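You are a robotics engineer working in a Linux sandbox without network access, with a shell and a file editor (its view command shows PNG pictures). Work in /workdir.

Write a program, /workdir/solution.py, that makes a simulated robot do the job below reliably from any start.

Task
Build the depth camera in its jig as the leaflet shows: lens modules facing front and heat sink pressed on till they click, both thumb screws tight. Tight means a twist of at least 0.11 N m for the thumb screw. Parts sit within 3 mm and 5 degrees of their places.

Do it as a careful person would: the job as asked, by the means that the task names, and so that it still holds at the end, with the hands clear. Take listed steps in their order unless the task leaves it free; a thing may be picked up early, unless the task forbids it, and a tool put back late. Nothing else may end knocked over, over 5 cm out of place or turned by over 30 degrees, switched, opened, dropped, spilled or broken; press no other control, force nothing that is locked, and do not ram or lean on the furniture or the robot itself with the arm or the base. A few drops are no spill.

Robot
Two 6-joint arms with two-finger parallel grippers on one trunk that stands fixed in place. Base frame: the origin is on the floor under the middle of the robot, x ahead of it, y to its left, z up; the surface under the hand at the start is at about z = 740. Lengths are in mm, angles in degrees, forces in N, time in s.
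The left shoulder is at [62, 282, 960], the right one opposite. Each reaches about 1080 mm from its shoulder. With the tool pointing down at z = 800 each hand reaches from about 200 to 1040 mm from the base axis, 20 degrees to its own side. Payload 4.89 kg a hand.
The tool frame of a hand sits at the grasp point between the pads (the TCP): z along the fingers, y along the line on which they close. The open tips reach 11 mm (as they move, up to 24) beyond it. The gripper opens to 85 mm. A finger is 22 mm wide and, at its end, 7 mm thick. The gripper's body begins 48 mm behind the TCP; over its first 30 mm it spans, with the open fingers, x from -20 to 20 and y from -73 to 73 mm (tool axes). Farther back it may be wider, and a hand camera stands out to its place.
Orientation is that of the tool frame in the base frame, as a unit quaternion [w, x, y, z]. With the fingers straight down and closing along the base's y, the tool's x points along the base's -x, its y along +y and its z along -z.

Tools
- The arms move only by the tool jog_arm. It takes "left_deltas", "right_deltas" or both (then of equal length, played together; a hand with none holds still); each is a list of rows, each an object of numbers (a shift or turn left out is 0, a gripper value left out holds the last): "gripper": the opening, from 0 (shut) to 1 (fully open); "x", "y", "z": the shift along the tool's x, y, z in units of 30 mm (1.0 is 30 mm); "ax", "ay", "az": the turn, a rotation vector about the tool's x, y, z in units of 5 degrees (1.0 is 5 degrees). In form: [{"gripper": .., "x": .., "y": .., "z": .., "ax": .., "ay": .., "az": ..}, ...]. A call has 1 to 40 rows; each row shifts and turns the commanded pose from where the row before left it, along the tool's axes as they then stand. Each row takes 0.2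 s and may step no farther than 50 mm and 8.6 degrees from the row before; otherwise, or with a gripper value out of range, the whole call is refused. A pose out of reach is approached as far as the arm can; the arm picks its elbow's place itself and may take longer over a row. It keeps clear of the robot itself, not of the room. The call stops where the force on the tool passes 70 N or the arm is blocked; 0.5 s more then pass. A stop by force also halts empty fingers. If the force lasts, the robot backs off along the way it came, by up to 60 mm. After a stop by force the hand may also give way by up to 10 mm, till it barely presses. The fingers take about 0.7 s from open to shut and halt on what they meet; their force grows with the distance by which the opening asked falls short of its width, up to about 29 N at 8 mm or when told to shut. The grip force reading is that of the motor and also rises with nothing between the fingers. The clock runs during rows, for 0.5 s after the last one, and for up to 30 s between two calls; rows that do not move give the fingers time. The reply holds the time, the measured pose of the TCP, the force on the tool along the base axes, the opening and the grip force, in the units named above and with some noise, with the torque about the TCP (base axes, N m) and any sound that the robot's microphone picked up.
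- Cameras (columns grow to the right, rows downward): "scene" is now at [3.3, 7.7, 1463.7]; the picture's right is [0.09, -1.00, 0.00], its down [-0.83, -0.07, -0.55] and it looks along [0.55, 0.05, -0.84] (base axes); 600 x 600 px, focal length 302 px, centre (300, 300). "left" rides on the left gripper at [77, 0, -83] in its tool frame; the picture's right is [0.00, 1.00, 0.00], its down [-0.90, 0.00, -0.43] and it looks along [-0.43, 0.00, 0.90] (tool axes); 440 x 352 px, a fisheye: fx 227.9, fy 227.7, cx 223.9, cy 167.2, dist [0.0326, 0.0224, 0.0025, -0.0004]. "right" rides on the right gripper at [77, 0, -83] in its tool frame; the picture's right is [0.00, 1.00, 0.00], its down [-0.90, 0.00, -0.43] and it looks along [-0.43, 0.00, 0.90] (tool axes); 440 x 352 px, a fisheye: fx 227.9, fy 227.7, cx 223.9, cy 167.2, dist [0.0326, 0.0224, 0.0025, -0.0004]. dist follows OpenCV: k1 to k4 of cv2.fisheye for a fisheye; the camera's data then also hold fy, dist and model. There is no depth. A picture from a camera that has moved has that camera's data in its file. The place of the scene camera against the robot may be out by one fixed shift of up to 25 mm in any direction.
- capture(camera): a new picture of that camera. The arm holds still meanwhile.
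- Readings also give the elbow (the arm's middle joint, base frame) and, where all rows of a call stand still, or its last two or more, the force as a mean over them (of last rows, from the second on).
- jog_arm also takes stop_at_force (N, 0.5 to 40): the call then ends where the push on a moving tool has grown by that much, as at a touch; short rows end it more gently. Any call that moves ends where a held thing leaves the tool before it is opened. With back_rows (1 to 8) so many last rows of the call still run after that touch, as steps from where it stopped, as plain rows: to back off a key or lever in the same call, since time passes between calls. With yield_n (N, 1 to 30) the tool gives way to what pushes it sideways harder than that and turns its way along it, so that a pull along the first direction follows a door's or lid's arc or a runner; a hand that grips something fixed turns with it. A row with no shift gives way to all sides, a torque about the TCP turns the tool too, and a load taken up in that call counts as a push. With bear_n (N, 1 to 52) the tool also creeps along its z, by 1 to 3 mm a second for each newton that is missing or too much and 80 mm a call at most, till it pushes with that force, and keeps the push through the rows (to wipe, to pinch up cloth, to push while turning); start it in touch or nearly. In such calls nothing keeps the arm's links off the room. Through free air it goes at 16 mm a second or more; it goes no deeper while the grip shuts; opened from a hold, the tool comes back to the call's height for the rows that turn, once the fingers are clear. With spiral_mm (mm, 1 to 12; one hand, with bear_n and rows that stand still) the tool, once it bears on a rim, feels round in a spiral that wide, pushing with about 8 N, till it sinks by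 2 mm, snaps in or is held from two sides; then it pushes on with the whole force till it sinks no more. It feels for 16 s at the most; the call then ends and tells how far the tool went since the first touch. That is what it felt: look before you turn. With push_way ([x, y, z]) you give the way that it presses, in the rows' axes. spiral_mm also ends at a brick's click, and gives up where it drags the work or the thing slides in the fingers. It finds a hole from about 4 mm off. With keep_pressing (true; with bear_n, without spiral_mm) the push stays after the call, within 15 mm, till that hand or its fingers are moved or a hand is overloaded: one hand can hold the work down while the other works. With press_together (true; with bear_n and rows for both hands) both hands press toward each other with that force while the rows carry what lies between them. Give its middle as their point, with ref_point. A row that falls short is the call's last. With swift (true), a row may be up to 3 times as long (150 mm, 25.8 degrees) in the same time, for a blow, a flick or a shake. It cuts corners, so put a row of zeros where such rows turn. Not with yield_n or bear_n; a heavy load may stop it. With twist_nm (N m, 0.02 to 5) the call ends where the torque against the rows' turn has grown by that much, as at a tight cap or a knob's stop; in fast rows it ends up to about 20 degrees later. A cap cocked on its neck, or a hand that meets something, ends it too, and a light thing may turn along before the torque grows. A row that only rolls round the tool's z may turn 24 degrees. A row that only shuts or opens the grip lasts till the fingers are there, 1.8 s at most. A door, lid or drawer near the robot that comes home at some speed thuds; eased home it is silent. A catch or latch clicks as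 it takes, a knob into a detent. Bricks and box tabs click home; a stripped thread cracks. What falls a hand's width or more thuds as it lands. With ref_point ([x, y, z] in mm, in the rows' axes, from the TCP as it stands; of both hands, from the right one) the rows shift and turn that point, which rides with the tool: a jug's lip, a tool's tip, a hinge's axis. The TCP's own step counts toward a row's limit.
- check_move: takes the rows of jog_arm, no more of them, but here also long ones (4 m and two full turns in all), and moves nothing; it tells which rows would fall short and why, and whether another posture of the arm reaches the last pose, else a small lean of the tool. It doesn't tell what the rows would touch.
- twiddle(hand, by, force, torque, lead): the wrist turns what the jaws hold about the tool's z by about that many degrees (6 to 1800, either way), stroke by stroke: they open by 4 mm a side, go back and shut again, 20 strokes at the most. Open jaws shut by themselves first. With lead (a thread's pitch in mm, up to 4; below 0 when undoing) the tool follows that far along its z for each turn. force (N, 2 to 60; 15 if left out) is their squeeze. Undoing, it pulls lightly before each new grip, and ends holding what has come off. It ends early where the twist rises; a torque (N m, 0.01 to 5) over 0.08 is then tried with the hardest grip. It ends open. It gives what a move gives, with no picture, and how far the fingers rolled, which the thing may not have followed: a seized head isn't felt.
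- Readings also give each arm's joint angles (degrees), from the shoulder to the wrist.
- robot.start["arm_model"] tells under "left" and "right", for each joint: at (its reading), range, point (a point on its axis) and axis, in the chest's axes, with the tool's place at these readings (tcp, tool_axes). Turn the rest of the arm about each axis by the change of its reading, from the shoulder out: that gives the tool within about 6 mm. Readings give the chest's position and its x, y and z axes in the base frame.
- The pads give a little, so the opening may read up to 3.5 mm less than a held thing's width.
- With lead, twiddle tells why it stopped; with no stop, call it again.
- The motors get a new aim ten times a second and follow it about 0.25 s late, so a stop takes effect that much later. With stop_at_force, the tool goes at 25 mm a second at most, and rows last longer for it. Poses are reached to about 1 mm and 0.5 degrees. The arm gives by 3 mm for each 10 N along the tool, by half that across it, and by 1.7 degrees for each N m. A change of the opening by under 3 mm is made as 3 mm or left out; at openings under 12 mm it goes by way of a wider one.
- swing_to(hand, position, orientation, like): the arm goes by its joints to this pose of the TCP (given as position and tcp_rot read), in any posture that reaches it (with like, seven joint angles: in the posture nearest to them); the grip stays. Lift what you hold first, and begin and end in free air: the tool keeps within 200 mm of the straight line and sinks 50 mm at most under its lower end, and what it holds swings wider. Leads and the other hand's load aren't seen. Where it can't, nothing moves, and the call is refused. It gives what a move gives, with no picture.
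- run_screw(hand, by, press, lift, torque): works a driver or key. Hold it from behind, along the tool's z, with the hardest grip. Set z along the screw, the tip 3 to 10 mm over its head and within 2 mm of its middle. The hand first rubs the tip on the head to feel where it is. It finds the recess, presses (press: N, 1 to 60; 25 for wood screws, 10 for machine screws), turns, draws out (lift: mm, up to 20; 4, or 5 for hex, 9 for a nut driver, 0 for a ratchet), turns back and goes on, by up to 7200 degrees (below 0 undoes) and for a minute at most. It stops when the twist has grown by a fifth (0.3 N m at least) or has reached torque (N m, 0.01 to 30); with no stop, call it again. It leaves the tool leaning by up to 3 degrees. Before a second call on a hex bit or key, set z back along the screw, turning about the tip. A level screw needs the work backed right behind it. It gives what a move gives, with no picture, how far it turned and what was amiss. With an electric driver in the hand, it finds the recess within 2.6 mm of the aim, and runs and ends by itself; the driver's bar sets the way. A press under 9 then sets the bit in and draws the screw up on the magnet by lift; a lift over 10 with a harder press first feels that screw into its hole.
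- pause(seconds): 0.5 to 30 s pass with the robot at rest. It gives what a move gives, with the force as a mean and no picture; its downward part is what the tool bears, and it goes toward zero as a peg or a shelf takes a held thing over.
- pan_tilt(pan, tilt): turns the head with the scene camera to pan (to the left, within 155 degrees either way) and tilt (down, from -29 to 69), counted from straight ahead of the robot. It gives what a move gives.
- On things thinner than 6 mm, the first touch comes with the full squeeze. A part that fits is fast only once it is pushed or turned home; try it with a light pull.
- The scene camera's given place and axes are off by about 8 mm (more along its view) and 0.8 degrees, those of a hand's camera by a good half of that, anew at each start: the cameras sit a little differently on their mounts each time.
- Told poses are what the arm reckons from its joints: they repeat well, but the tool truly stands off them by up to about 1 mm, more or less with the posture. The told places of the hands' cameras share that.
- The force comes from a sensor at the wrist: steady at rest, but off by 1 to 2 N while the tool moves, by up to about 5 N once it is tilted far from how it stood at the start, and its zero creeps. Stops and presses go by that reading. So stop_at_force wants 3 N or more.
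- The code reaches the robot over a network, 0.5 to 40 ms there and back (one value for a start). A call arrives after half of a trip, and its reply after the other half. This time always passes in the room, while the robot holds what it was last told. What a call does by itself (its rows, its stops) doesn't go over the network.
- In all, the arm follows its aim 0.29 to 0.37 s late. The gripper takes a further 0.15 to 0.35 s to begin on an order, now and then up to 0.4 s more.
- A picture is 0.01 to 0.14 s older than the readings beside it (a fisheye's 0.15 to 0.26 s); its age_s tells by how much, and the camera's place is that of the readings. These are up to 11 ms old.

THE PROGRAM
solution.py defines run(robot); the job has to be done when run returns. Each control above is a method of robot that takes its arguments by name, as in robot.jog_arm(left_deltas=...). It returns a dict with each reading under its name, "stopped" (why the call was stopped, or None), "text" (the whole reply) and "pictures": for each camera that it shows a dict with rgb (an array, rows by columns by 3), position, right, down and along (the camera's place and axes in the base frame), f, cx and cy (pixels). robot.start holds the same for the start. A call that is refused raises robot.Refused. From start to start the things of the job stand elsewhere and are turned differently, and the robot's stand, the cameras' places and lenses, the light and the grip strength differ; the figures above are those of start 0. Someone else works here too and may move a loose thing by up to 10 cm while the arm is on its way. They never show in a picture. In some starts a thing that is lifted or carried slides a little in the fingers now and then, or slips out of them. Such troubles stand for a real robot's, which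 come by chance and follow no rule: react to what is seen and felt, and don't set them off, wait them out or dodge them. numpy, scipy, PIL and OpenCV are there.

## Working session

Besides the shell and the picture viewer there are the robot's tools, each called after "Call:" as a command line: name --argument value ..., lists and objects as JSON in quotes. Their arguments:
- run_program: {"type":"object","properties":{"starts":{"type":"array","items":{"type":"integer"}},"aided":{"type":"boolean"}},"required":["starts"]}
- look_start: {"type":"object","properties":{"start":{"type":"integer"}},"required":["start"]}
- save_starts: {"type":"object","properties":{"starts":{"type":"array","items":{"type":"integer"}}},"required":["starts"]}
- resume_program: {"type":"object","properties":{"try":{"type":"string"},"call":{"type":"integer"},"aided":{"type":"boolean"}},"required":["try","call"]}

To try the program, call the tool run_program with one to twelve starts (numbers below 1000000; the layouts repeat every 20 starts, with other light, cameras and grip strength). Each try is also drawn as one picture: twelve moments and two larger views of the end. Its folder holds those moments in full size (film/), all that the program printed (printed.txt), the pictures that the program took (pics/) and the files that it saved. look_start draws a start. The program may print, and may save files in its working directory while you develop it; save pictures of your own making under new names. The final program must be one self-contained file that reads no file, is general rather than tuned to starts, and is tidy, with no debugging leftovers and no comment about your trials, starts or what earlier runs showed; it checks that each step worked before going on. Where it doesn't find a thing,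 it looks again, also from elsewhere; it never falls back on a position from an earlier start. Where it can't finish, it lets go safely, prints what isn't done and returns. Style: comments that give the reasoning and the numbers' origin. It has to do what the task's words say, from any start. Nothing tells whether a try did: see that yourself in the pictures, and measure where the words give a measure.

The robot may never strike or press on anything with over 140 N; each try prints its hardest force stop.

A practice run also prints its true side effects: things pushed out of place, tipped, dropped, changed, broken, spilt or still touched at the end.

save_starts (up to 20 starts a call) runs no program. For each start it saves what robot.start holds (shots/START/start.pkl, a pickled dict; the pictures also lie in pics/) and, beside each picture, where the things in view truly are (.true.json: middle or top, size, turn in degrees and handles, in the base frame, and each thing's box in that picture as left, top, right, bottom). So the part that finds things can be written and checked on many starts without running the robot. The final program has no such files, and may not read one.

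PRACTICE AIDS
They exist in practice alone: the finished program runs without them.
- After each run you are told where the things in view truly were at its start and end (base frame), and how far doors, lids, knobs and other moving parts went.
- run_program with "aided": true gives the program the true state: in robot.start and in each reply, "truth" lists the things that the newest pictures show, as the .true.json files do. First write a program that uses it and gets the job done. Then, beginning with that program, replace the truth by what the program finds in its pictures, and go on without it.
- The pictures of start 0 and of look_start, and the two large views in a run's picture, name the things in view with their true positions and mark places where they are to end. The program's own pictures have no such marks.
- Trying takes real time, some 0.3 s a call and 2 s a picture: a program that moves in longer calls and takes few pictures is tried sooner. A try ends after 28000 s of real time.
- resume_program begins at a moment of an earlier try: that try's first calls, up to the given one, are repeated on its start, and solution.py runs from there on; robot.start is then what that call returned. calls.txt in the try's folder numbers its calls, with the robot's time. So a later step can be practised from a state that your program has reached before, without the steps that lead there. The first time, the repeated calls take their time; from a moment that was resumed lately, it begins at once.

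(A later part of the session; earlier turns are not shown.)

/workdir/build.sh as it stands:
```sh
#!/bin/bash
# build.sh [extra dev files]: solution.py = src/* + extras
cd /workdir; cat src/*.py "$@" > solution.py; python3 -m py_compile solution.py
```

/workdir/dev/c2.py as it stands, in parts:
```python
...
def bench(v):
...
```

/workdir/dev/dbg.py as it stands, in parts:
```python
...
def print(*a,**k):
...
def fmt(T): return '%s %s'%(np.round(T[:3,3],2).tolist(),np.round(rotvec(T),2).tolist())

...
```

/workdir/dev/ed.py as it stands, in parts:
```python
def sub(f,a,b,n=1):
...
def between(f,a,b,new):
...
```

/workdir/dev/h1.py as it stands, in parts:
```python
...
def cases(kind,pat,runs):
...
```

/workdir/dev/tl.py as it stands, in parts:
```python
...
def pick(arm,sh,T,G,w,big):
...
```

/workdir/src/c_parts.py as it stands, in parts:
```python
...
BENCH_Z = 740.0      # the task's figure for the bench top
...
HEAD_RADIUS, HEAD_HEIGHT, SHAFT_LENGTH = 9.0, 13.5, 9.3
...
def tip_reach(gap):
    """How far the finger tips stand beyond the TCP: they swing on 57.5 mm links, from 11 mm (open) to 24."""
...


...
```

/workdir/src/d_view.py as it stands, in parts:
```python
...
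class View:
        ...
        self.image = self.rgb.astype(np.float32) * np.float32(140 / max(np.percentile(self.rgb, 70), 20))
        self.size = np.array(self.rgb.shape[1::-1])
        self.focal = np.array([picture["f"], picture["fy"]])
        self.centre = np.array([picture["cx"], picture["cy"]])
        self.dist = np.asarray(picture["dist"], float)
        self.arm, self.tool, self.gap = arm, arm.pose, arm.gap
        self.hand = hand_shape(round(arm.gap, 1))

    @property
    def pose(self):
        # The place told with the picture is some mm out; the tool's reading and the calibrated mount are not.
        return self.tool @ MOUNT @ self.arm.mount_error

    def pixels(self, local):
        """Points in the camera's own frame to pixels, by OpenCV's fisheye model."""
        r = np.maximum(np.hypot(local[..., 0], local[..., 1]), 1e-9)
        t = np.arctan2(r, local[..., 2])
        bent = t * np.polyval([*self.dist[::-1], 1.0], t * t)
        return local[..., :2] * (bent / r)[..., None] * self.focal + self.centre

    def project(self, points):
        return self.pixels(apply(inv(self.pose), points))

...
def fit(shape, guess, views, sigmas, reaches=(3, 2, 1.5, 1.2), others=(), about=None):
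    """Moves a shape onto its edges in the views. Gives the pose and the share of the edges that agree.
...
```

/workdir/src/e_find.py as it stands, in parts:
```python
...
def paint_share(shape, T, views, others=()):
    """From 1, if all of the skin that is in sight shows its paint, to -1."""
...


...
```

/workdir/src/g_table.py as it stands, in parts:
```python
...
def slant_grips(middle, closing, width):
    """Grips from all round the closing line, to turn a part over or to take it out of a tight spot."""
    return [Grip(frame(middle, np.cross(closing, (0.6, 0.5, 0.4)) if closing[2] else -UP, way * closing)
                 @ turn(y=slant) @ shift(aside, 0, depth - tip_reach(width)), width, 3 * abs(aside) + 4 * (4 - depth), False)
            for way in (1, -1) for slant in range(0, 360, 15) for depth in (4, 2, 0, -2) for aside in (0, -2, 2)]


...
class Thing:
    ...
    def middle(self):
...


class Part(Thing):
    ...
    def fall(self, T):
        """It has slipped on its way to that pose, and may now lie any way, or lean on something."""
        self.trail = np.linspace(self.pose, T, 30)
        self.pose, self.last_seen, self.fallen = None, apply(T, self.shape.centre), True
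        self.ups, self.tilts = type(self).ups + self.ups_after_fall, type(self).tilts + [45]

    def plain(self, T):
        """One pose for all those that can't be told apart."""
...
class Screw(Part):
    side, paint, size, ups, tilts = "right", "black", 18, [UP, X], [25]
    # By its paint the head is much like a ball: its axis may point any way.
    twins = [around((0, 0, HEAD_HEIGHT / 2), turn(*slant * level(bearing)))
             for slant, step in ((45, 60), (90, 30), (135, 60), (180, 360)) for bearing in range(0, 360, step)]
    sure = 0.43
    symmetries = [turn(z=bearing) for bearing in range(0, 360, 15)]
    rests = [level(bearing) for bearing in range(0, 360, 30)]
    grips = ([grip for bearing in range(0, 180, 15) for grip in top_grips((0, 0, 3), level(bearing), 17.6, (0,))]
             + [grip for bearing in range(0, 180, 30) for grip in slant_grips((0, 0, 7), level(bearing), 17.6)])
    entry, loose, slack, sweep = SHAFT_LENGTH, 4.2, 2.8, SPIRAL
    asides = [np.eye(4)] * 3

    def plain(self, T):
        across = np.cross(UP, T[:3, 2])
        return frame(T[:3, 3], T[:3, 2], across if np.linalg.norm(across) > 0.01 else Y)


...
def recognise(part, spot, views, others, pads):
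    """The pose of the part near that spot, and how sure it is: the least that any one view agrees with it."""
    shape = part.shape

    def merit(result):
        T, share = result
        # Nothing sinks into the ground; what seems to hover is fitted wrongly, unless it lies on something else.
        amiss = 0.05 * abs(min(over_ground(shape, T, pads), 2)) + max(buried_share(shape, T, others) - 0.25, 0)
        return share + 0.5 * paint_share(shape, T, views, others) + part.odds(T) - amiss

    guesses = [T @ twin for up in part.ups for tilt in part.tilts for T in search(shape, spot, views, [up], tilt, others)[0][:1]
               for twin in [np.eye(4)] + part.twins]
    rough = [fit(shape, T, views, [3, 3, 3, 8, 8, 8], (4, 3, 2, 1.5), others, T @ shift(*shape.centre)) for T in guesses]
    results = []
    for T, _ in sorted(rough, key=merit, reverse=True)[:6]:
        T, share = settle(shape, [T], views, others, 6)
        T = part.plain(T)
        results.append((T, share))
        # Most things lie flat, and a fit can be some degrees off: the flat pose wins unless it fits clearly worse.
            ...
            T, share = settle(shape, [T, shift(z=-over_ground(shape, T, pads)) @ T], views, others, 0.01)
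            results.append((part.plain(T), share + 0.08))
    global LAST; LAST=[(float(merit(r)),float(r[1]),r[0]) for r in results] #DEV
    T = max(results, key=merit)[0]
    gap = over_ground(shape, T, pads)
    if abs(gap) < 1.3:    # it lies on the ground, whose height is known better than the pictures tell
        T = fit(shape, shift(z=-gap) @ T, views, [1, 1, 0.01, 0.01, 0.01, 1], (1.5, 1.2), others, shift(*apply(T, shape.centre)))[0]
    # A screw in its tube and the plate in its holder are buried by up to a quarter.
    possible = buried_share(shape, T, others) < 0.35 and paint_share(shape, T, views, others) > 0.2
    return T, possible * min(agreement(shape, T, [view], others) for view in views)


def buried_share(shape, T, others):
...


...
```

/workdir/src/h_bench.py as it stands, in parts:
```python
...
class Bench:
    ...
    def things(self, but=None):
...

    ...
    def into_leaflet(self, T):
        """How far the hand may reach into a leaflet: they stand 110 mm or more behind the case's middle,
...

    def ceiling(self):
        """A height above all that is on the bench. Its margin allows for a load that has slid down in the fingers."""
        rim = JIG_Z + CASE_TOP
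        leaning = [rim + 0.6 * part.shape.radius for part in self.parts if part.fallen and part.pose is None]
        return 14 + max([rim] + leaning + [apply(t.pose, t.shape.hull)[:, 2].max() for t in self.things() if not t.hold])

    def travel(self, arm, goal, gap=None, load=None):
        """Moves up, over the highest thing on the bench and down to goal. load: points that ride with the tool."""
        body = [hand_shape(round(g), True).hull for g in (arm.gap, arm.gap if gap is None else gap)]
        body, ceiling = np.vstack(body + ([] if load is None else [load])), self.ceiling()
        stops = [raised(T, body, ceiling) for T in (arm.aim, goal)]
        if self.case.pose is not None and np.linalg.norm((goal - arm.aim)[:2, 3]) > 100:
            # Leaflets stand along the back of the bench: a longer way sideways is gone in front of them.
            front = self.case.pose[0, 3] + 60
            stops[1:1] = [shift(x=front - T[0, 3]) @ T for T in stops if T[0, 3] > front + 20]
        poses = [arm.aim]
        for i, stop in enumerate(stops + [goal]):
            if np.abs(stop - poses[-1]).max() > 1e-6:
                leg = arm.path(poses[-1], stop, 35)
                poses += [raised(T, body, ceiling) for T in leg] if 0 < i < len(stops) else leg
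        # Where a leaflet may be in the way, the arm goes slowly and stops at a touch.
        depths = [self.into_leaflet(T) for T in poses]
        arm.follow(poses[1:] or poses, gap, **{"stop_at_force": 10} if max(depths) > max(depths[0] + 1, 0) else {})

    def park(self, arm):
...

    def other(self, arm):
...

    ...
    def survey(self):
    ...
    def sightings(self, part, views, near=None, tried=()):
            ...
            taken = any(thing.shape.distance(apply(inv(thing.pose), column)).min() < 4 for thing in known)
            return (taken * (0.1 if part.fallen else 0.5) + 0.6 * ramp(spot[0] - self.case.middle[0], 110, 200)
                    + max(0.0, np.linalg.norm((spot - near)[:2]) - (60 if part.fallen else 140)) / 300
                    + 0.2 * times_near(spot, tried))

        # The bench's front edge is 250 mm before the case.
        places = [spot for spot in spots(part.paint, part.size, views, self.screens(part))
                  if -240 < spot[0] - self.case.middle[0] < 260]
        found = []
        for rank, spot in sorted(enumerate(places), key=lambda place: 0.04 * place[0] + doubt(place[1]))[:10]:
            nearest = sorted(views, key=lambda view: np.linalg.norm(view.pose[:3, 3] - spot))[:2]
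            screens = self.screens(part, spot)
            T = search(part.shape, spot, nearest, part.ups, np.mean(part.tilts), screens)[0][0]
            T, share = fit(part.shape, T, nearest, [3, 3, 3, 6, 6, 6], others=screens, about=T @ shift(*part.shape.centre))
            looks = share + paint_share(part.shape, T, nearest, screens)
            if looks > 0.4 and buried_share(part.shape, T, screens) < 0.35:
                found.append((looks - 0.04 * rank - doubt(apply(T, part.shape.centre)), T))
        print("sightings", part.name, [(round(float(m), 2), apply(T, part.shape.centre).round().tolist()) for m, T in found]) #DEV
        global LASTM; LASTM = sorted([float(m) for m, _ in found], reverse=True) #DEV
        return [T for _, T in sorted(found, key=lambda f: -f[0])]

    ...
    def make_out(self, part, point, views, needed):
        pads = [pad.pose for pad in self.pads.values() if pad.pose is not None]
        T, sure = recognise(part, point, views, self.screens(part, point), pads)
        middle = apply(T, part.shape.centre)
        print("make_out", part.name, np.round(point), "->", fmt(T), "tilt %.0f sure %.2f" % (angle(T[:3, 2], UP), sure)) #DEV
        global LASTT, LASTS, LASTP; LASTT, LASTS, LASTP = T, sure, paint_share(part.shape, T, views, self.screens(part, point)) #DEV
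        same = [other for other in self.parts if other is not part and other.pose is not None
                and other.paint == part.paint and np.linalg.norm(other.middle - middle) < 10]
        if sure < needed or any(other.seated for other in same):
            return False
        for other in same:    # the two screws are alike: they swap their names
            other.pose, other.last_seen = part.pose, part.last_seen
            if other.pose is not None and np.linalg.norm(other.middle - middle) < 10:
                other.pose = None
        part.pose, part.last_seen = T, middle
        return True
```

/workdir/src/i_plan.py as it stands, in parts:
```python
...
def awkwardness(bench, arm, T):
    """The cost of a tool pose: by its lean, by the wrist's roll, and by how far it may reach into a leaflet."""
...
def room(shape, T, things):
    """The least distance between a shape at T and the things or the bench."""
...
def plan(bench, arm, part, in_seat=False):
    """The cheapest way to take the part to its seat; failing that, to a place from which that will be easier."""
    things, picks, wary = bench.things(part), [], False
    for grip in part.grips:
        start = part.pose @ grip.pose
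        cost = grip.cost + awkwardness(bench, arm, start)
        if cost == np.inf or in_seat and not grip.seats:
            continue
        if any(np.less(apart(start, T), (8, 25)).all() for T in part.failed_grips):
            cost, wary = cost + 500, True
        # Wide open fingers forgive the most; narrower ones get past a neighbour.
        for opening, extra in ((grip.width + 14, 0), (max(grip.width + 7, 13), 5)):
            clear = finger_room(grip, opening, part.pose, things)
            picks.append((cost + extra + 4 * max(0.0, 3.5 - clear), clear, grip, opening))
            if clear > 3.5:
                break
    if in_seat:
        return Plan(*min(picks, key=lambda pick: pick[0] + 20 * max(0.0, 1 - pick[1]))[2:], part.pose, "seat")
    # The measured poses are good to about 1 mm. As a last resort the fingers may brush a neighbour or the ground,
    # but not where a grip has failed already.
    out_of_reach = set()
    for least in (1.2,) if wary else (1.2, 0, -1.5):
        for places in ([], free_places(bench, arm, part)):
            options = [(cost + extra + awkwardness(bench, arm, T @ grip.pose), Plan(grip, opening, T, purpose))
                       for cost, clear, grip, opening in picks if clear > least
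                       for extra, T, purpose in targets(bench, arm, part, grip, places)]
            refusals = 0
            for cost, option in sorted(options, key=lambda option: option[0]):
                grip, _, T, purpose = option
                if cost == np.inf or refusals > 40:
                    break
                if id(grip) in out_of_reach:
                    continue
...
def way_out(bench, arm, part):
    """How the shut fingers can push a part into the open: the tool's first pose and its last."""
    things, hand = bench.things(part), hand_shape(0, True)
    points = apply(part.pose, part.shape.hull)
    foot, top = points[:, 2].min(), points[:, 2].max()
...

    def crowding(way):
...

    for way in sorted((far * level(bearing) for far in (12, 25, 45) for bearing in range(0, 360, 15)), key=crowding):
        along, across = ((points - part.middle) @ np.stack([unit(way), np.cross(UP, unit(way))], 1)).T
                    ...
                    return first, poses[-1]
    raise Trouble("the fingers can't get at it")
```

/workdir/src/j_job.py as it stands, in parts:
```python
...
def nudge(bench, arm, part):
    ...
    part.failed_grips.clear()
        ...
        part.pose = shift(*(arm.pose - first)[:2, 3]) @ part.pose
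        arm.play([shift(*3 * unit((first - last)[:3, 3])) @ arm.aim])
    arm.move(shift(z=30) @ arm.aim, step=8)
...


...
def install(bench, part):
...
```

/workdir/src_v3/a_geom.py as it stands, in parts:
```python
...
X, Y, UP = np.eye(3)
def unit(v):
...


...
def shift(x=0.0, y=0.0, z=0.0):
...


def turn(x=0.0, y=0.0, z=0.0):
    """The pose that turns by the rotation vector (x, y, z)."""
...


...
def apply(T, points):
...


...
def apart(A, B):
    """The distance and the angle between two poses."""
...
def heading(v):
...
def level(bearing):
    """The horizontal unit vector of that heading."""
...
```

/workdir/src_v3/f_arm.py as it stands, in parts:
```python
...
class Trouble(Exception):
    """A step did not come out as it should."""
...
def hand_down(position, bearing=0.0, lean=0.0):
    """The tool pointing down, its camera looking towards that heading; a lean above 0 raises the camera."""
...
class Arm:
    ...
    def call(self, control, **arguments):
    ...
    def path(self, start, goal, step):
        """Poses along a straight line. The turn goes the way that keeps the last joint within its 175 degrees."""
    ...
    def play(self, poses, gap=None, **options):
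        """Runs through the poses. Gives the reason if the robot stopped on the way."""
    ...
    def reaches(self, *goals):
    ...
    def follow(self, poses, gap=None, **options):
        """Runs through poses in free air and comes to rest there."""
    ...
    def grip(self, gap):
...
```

```bash
cd /workdir; cp -r src src_v4; cat dev/ed.py; cat > /tmp/e.py <<'E'
exec(open('/workdir/dev/ed.py').read())
# ways of lying
sub('g_table','''        self.ups, self.tilts = type(self).ups + self.ups_after_fall, type(self).tilts + [45]

''','''
    @property
    def ways(self):
        """The axes that may point up now, and the tilts to be expected."""
        return (self.ups + self.ups_after_fall, self.tilts + [45]) if self.fallen else (self.ups, self.tilts)

''')
sub('g_table','''    shape = part.shape

    def merit(result):''','''    shape, (ups, tilts) = part.shape, part.ways

    def merit(result):''')
sub('g_table','for up in part.ups for tilt in part.tilts for T','for up in ups for tilt in tilts for T')
sub('h_bench','part.ups, np.mean(part.tilts), screens','ups, np.mean(tilts), screens')
sub('h_bench','''        found = []
        for rank''','''        found, (ups, tilts) = [], part.ways
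        for rank''')
sub('h_bench','buried_share(part.shape, T, screens) < 0.35:','buried_share(part.shape, T, screens) < 0.6:')
sub('h_bench','other.pose, other.last_seen = part.pose, part.last_seen','other.pose, other.last_seen, other.fallen = part.pose, part.last_seen, part.fallen')
# impossible poses
sub('g_table','''    possible = buried_share(shape, T, others) < 0.35 and paint_share(shape, T, views, others) > 0.2
''','''    # The bench's own height leaves only the error of the fit.
    possible = (buried_share(shape, T, others) < 0.35 and paint_share(shape, T, views, others) > 0.2
                and apply(T, shape.hull)[:, 2].min() > BENCH_Z - 2 - 0.04 * shape.radius)
''')
sub('h_bench','''        if sure < needed or any(other.seated for other in same):
''','''        # What seems to hang in the air behind the case is a drawing on a leaflet.
        drawn = middle[0] > self.case.middle[0] + 110 and room(part.shape, T, self.things(part)) > 7
        if sure < needed or drawn or any(other.seated for other in same):
''')
# travel
sub('h_bench','''                leg = arm.path(poses[-1], stop, 35)
''','''                # Gently on the way down, and with a load: what slips out at speed rolls far.
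                leg = arm.path(poses[-1], stop, 35 if load is None and i < len(stops) else 18)
''')
sub('h_bench','''        # Where a leaflet may be in the way, the arm goes slowly and stops at a touch.
        depths = [self.into_leaflet(T) for T in poses]
        arm.follow(poses[1:] or poses, gap, **{"stop_at_force": 10} if max(depths) > max(depths[0] + 1, 0) else {})
''','''        # Where a leaflet or something unknown may be in the way, the arm goes slowly and stops at a touch.
        depths = [self.into_leaflet(T) for T in poses]
        wary = max(depths) > max(depths[0] + 1, 0) or any(map(self.among_strange_things, poses))
        arm.follow(poses[1:] or poses, gap, **{"stop_at_force": 10} if wary else {})
''')
sub('h_bench','''    def ceiling(self):''','''    def among_strange_things(self, T):
        """Whether the hand is low down beyond the pads, where the things of other jobs stand."""
        return self.case.pose is not None and abs(T[1, 3] - self.case.pose[1, 3]) > 430 and T[2, 3] < 920

    def ceiling(self):''')
# axial grips
sub('g_table','np.cross(closing, (0.6, 0.5, 0.4)) if closing[2] else -UP','X if closing[2] else -UP')
sub('g_table','''slant_grips((0, 0, 7), level(bearing), 17.6)])
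''','''slant_grips((0, 0, 7), level(bearing), 17.6)]
             + slant_grips((0, 0, (HEAD_HEIGHT - SHAFT_LENGTH) / 2), UP, HEAD_HEIGHT + SHAFT_LENGTH))
''')
# failed grips
sub('i_plan','things, picks, wary = bench.things(part), [], False','things, picks = bench.things(part), []')
sub('i_plan','''        if any(np.less(apart(start, T), (8, 25)).all() for T in part.failed_grips):
            cost, wary = cost + 500, True
''','''        # The hand is widest along its closing line: where one grip has failed, those along the same line may too.
        failed = [T for T in part.failed_grips if apart(start, T)[0] < 30 and abs(start[:3, 1] @ T[:3, 1]) > 0.9]
        cost += 500 * any(np.less(apart(start, T), (8, 25)).all() for T in failed)
''')
sub('i_plan','picks.append((cost + extra + 4 * max(0.0, 3.5 - clear), clear, grip, opening))','picks.append((cost + extra + 4 * max(0.0, 3.5 - clear), clear, len(failed), grip, opening))')
sub('i_plan','max(0.0, 1 - pick[1]))[2:]','max(0.0, 1 - pick[1]))[3:]')
sub('i_plan','''    # but not where a grip has failed already.
    out_of_reach = set()
    for least in (1.2,) if wary else (1.2, 0, -1.5):
''','''    # but not where a grip has failed already. A closing line is given up once it has failed twice.
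    out_of_reach, wary = set(), any(pick[2] for pick in picks)
    for least, allowed in [(1.2, 0), (1.2, 1)] if wary else [(1.2, 0), (0, 0), (-1.5, 0)]:
''')
sub('i_plan','for cost, clear, grip, opening in picks if clear > least','for cost, clear, failures, grip, opening in picks if clear > least and failures <= allowed')
# drag
between('i_plan','    for way in sorted((far','    raise Trouble("the fingers can\'t','''    crest = points[points[:, 2] > top - 1].mean(0)
    for way in sorted((far * level(bearing) for far in (12, 25, 45) for bearing in range(0, 360, 15)), key=crowding):
        ahead = unit(way)
        along, across = ((points - part.middle) @ np.stack([ahead, np.cross(UP, ahead)], 1)).T
        for turned, half in ((90, 7), (-90, 7), (0, 11), (180, 11)):    # half the size of the shut tips along the way
            behind = part.middle + (along[np.abs(across) < 18 - half].min(initial=0) - half - 3) * ahead
            strokes = [((*behind[:2], z), way + 3 * ahead) for z in np.arange(foot + 1.5, top - 1.5, 3.5)]
            if half == 11 and np.linalg.norm(way) < 15:
                # Next to a wall the tips can't get behind it. They bear on its top, and drag or roll it a short way.
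                strokes.append((crest + 4 * ahead - 1.5 * UP, way))
            for tips, stroke in strokes:
                first = hand_down(tips + tip_reach(0) * UP, heading(way) + turned)
                poses = [shift(*t * stroke) @ first for t in np.linspace(0, 1, 5)]
                if all(awkwardness(bench, arm, T) < 60 and room(hand, T, things) > 0.7 for T in poses) and arm.reaches(*poses):
                    return first, poses[-1]
''')
sub('j_job','arm.play([shift(*3 * unit((first - last)[:3, 3])) @ arm.aim])','arm.play([shift(*2 * unit((first - last)[:3, 3]) + 4 * UP) @ arm.aim])')
E
python3 /tmp/e.py; ./build.sh && sed -n '/^def way_out/,/^    raise/p' src/i_plan.py | tail -22
```

```text
def sub(f,a,b,n=1):
    f='/workdir/src/'+f; s=open(f).read(); assert a in s,(f,a); open(f,'w').write(s.replace(a,b,n))
def between(f,a,b,new):
    f='/workdir/src/'+f; s=open(f).read(); i=s.index(a); j=s.index(b,i); open(f,'w').write(s[:i]+new+s[j:])
    points = apply(part.pose, part.shape.hull)
    foot, top = points[:, 2].min(), points[:, 2].max()
    standing = np.vstack([apply(thing.pose, thing.shape.hull) for thing in things])
    standing = standing[(standing[:, 2] > foot + 1) & (np.linalg.norm(standing - part.middle, axis=1) < part.shape.radius + 70)]

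    def crowding(way):
        # What it would rub on the way, what would stand round it at the end, and how near the leaflets it would lie.
        gaps = np.array([part.shape.distance(apply(inv(shift(*t * way) @ part.pose), standing)) for t in (0.25, 0.5, 0.75, 1)])
        behind = max(0.0, (part.middle + way - bench.case.middle)[0] - 60)
        cost = np.exp(-gaps / 2).sum() / 4 + np.exp(-gaps[-1] / 6).sum() + 0.01 * np.linalg.norm(way) + 0.03 * behind
        return cost * RANDOM.uniform(1, 1.3)    # so a push that has led nowhere is not repeated for ever

    for way in sorted((far * level(bearing) for far in (12, 25, 45) for bearing in range(0, 360, 15)), key=crowding):
        along, across = ((points - part.middle) @ np.stack([unit(way), np.cross(UP, unit(way))], 1)).T
        for turned, half in ((90, 7), (-90, 7), (0, 11), (180, 11)):    # half the size of the shut tips along the way
            behind = part.middle + (along[np.abs(across) < 18 - half].min() - half - 3) * unit(way)
            for z in np.arange(foot + 1.5, top - 1.5, 3.5):
                first = hand_down((*behind[:2], z + tip_reach(0)), heading(way) + turned)
                poses = [shift(*t * (way + 3 * unit(way))) @ first for t in np.linspace(0, 1, 5)]
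                if all(awkwardness(bench, arm, T) < 60 and room(hand, T, things) > 0.7 for T in poses) and arm.reaches(*poses):
                    return first, poses[-1]
    raise Trouble("the fingers can't get at it")Traceback (most recent call last):
  File "/tmp/e.py", line 3, in <module>
    sub('g_table','''        self.ups, self.tilts = type(self).ups + self.ups_after_fall, type(self).tilts + [45]
    ~~~^^^^^^^^^^^^^^^^^^^^^^^^^^^^^^^^^^^^^^^^^^^^^^^^^^^^^^^^^^^^^^^^^^^^^^^^^^^^^^^^^^^^^^^^^^^^^^^^^^^^^^^^^^
    
    
    ...<5 lines>...
    
    
    ''')
    ^^^^
  File "<string>", line 2, in sub
FileNotFoundError: [Errno 2] No such file or directory: '/workdir/src/g_table'
```

```bash
cd /workdir; sed -i "s#f='/workdir/src/'+f;#f='/workdir/src/'+f+('' if f.endswith('.py') else '.py');#" dev/ed.py; python3 /tmp/e.py; ./build.sh && diff -r src src_v4 | grep -c '^[<>]'; cat > /tmp/t.py <<'E'
import sys; sys.argv=['x']
exec(open('/workdir/dev/h1.py').read())
Arm.reaches=lambda s,*a:True
for run,n,b,part,views,point,V,L in cases('rec','right thumb',['021_start66']):
    if n!=610: continue
    arm=b.arms['right']; T0=pose([626.41, 69.08, 760.31])@turn(126.3, 2.14, -126.3)
    for dy in (0,-6,-12):
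        part.pose=shift(y=dy,z=-1)@T0; t=time.time(); p=plan(b,arm,part); print(dy,'plan',p and p.purpose,time.time()-t)
        if not p:
          for i in range(3):
            f,l=way_out(b,arm,part); print('  ',fmt(f),(l-f)[:3,3].round(),time.time()-t)
    part.pose=pose([831.55, 628.95, 749.0])@turn(-126.4, 1.93, 126.39); arm=b.arms['left']
    for i in range(5):
        t=time.time(); p=plan(b,arm,part); print(p and (p.purpose,p.grip.width),time.time()-t)
        if p: part.failed_grips.append(part.pose@p.grip.pose)
E
python3 /tmp/t.py 2>&1 | cut -c1-220
```

```text
80
plan right thumb screw cost 248 open 36.8 rest pick [624.81, 54.19, 781.0] [-112.45, 108.7, 30.13] lean 30 roll 62 end [580.31, -122.0, 780.15] [0.0, 180.0, 0.0] lean 0 roll -17 room 2.3
0 plan rest 18.92505383491516
plan right thumb screw cost 228 open 36.8 rest pick [624.31, 63.01, 783.51] [-129.42, 125.11, 0.0] lean 0 roll 62 end [582.28, -122.0, 778.24] [-0.0, -180.0, -0.0] lean 0 roll -17 room 1.3
-6 plan rest 19.91435480117798
plan right thumb screw cost 200 open 24.6 seat pick [606.61, 44.97, 779.11] [8.0, 146.03, 39.74] lean 41 roll -36 end [648.81, 112.22, 814.4] [76.57, -99.72, 44.21] lean 60 roll 43 room 1.9
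-12 plan seat 17.815449714660645
plan right thumb screw cost 258 open 31.6 seat pick [805.89, 629.73, 767.67] [2.06, 134.98, -0.85] lean 45 roll -27 end [656.12, 76.93, 819.87] [-52.34, -126.48, -21.68] lean 45 roll -26 room 2.6
('seat', 17.6) 1.4410946369171143
plan right thumb screw cost 484 open 24.6 rest pick [824.15, 615.97, 771.87] [2.65, 173.4, 46.47] lean 30 roll -26 end [524.54, 458.95, 780.43] [127.28, -127.28, -0.0] lean 0 roll 69 room 1.3
('rest', 17.6) 3.6718719005584717
plan right thumb screw cost 496 open 24.6 rest pick [824.96, 642.36, 771.87] [-2.65, -173.41, 46.46] lean 30 roll -28 end [524.6, 458.95, 780.43] [127.28, -127.28, -0.0] lean 0 roll 69 room 1.3
('rest', 17.6) 3.770512819290161
plan right thumb screw cost 533 open 36.8 rest pick [829.45, 629.01, 769.2] [-125.32, 129.21, -0.0] lean 0 roll 63 end [583.07, 443.69, 774.27] [-0.0, -180.0, -0.0] lean 0 roll -17 room 5.0
('rest', 22.8) 3.7544989585876465
plan right thumb screw cost 621 open 31.6 rest pick [836.75, 628.79, 770.14] [-2.29, -149.99, -0.62] lean 30 roll -26 end [524.57, 471.15, 775.25] [110.4, -110.4, 29.58] lean 30 roll 67 room 3.5
('rest', 17.6) 1.668562412261963
```

```bash
cd /workdir; sed -i 's/abs(start\[:3, 1\] @ T\[:3, 1\]) > 0.9\]/abs(start[:3, 1] @ T[:3, 1]) > 0.8]/' src/i_plan.py; cat dev/x4.py; cat dev/h0.py; sed -n '586,593p' runs/021_start66/calls.txt | cut -c1-150
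```

```text
def resume_bench(robot,done):
    robot=Resumed(robot); bench=Bench(robot)
    for a in bench.arms.values(): a.aim=a.pose; a.move(shift(z=max(0,950-a.pose[2,3]))@a.aim,gap=85)
    parts=bench.parts; bench.parts=parts[done:]; bench.survey(); bench.parts=parts
    for p in parts[:done]: p.pose=p.home; p.seated=True
    return bench
def tr(bench,name):
    a=bench.arms['right']; print('! truth',[(t['centre'],t['yaw'],t['tilt']) for t in a.state.get('truth',[]) if t['name']==name])
def run(robot):
    bench=resume_bench(robot,5); p=bench.parts[5]
    p.trail=np.linspace((555,-164,800),(570,-120,800),30); p.tilts=p.tilts+[45]
    install(bench,p); tr(bench,p.name)
# builds dev/H/<run>.pkl: bench state and the recognition / sighting cases of aided runs
exec(open('/workdir/dev/data.py').read())
import re,ast
os.makedirs('dev/H',exist_ok=True)
for run in sys.argv[1:]:
    name=os.path.basename(run)
    if os.path.exists(f'dev/H/{name}.pkl'): continue
    arms,V=load(run,logged=True); L=[l.rstrip('\n').split(' ',1) for l in open(run+'/dev.txt') if l[:1].isdigit()]
    m=[re.match(r'right calib (\[.*?\]) (\[.*?\]) ([\d.]+)',t) for n,t in L]; m=[x for x in m if x and float(x[3])>.45][0]
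    p,r=ast.literal_eval(m[1]),ast.literal_eval(m[2]); case=pose(p)@turn(*r); case=shift(*case[:2,3],JIG_Z)@turn(z=heading(case[:3,0]))
    pads={}
    for side in arms:
        own=[v for v in V if v.arm.side==side and 'survey' in v.stack and 'calibrate' not in v.stack]
        beside=[q for q in spots('pink',200,own) if arms[side].sign*(q-case[:3,3])[1]>0]
        T,share=find_pad(pad_shape(side),own,beside[:1]); pads[side]=shift(z=PAD_Z-T[2,3])@T
    pickle.dump(dict(case=case,pads=pads),open(f'dev/H/{name}.pkl','wb')); print(name,flush=True)
586 1623.8 s check_move
587 1626.9 s jog_arm
588 1627.1 s capture
589 1630.9 s jog_arm
590 1631.1 s capture
591 1632.7 s jog_arm
592 1632.9 s capture
593 1635.1 s check_move
```

```bash
cd /workdir; cat > dev/drop2.py <<'E'

# ---- dev only: forced drops of chosen parts, several each
import traceback
_DR={}; _RNG=[None]; ONLY=(Cover,Screw); DROPS={Screw:2}; LATE=.6
_travel=Bench.travel; _follow=Arm.follow
def _travel2(self,arm,goal,gap=None,load=None):
    part=next((p for p in self.parts if p.hold and p.hold.arm is arm),None)
    if load is not None and part and _DR.get(part.name,0)<DROPS.get(type(part),0) and np.linalg.norm((goal-arm.aim)[:2,3])>60 and np.linalg.norm((goal-self.case.pose)[:2,3])<110:
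        _DR[part.name]=_DR.get(part.name,0)+1; arm.drop_next=True
    _travel(self,arm,goal,gap,load)
def _follow2(self,poses,gap=None,**o):
    if getattr(self,'drop_next',False):
        self.drop_next=False; n=min(len(poses),37)
        k=int(_RNG[0].integers(max(1,n-12) if _RNG[0].random()<LATE else 1,n+1)); poses=(poses+poses[-1:]*3)[:k+3]
        rows=self.rows(poses); rows[k-1]['gripper']=float((self.gap+10)/85)
        self.call('jog_arm',**{self.side+'_deltas':rows[:40]}); self.aim=self.pose; self.grip(0)
        raise Trouble('DROP row %d'%k)
    _follow(self,poses,gap,**o)
Bench.travel=_travel2; Arm.follow=_follow2
def run(robot):
    _RNG[0]=np.random.default_rng(int(abs(robot.start['pictures']['scene']['rgb'].astype(float).sum()))%100000)
    bench=Bench(robot); bench.survey()
    for part in bench.parts:
        if not isinstance(part,ONLY): continue
        try: install(bench,part)
        except Exception as e:
            if isinstance(e,Trouble): print('! FAILED',e)
            else: print('! CRASH',traceback.format_exc()[-700:])
            if isinstance(part,(Board,Cover)): break
            for a in bench.arms.values(): a.aim=a.pose; a.grip(40)
            part.hold=None
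    for arm in bench.arms.values(): bench.park(arm)
E
./build.sh dev/dbg.py dev/drop2.py
```

```text
(no output)
```

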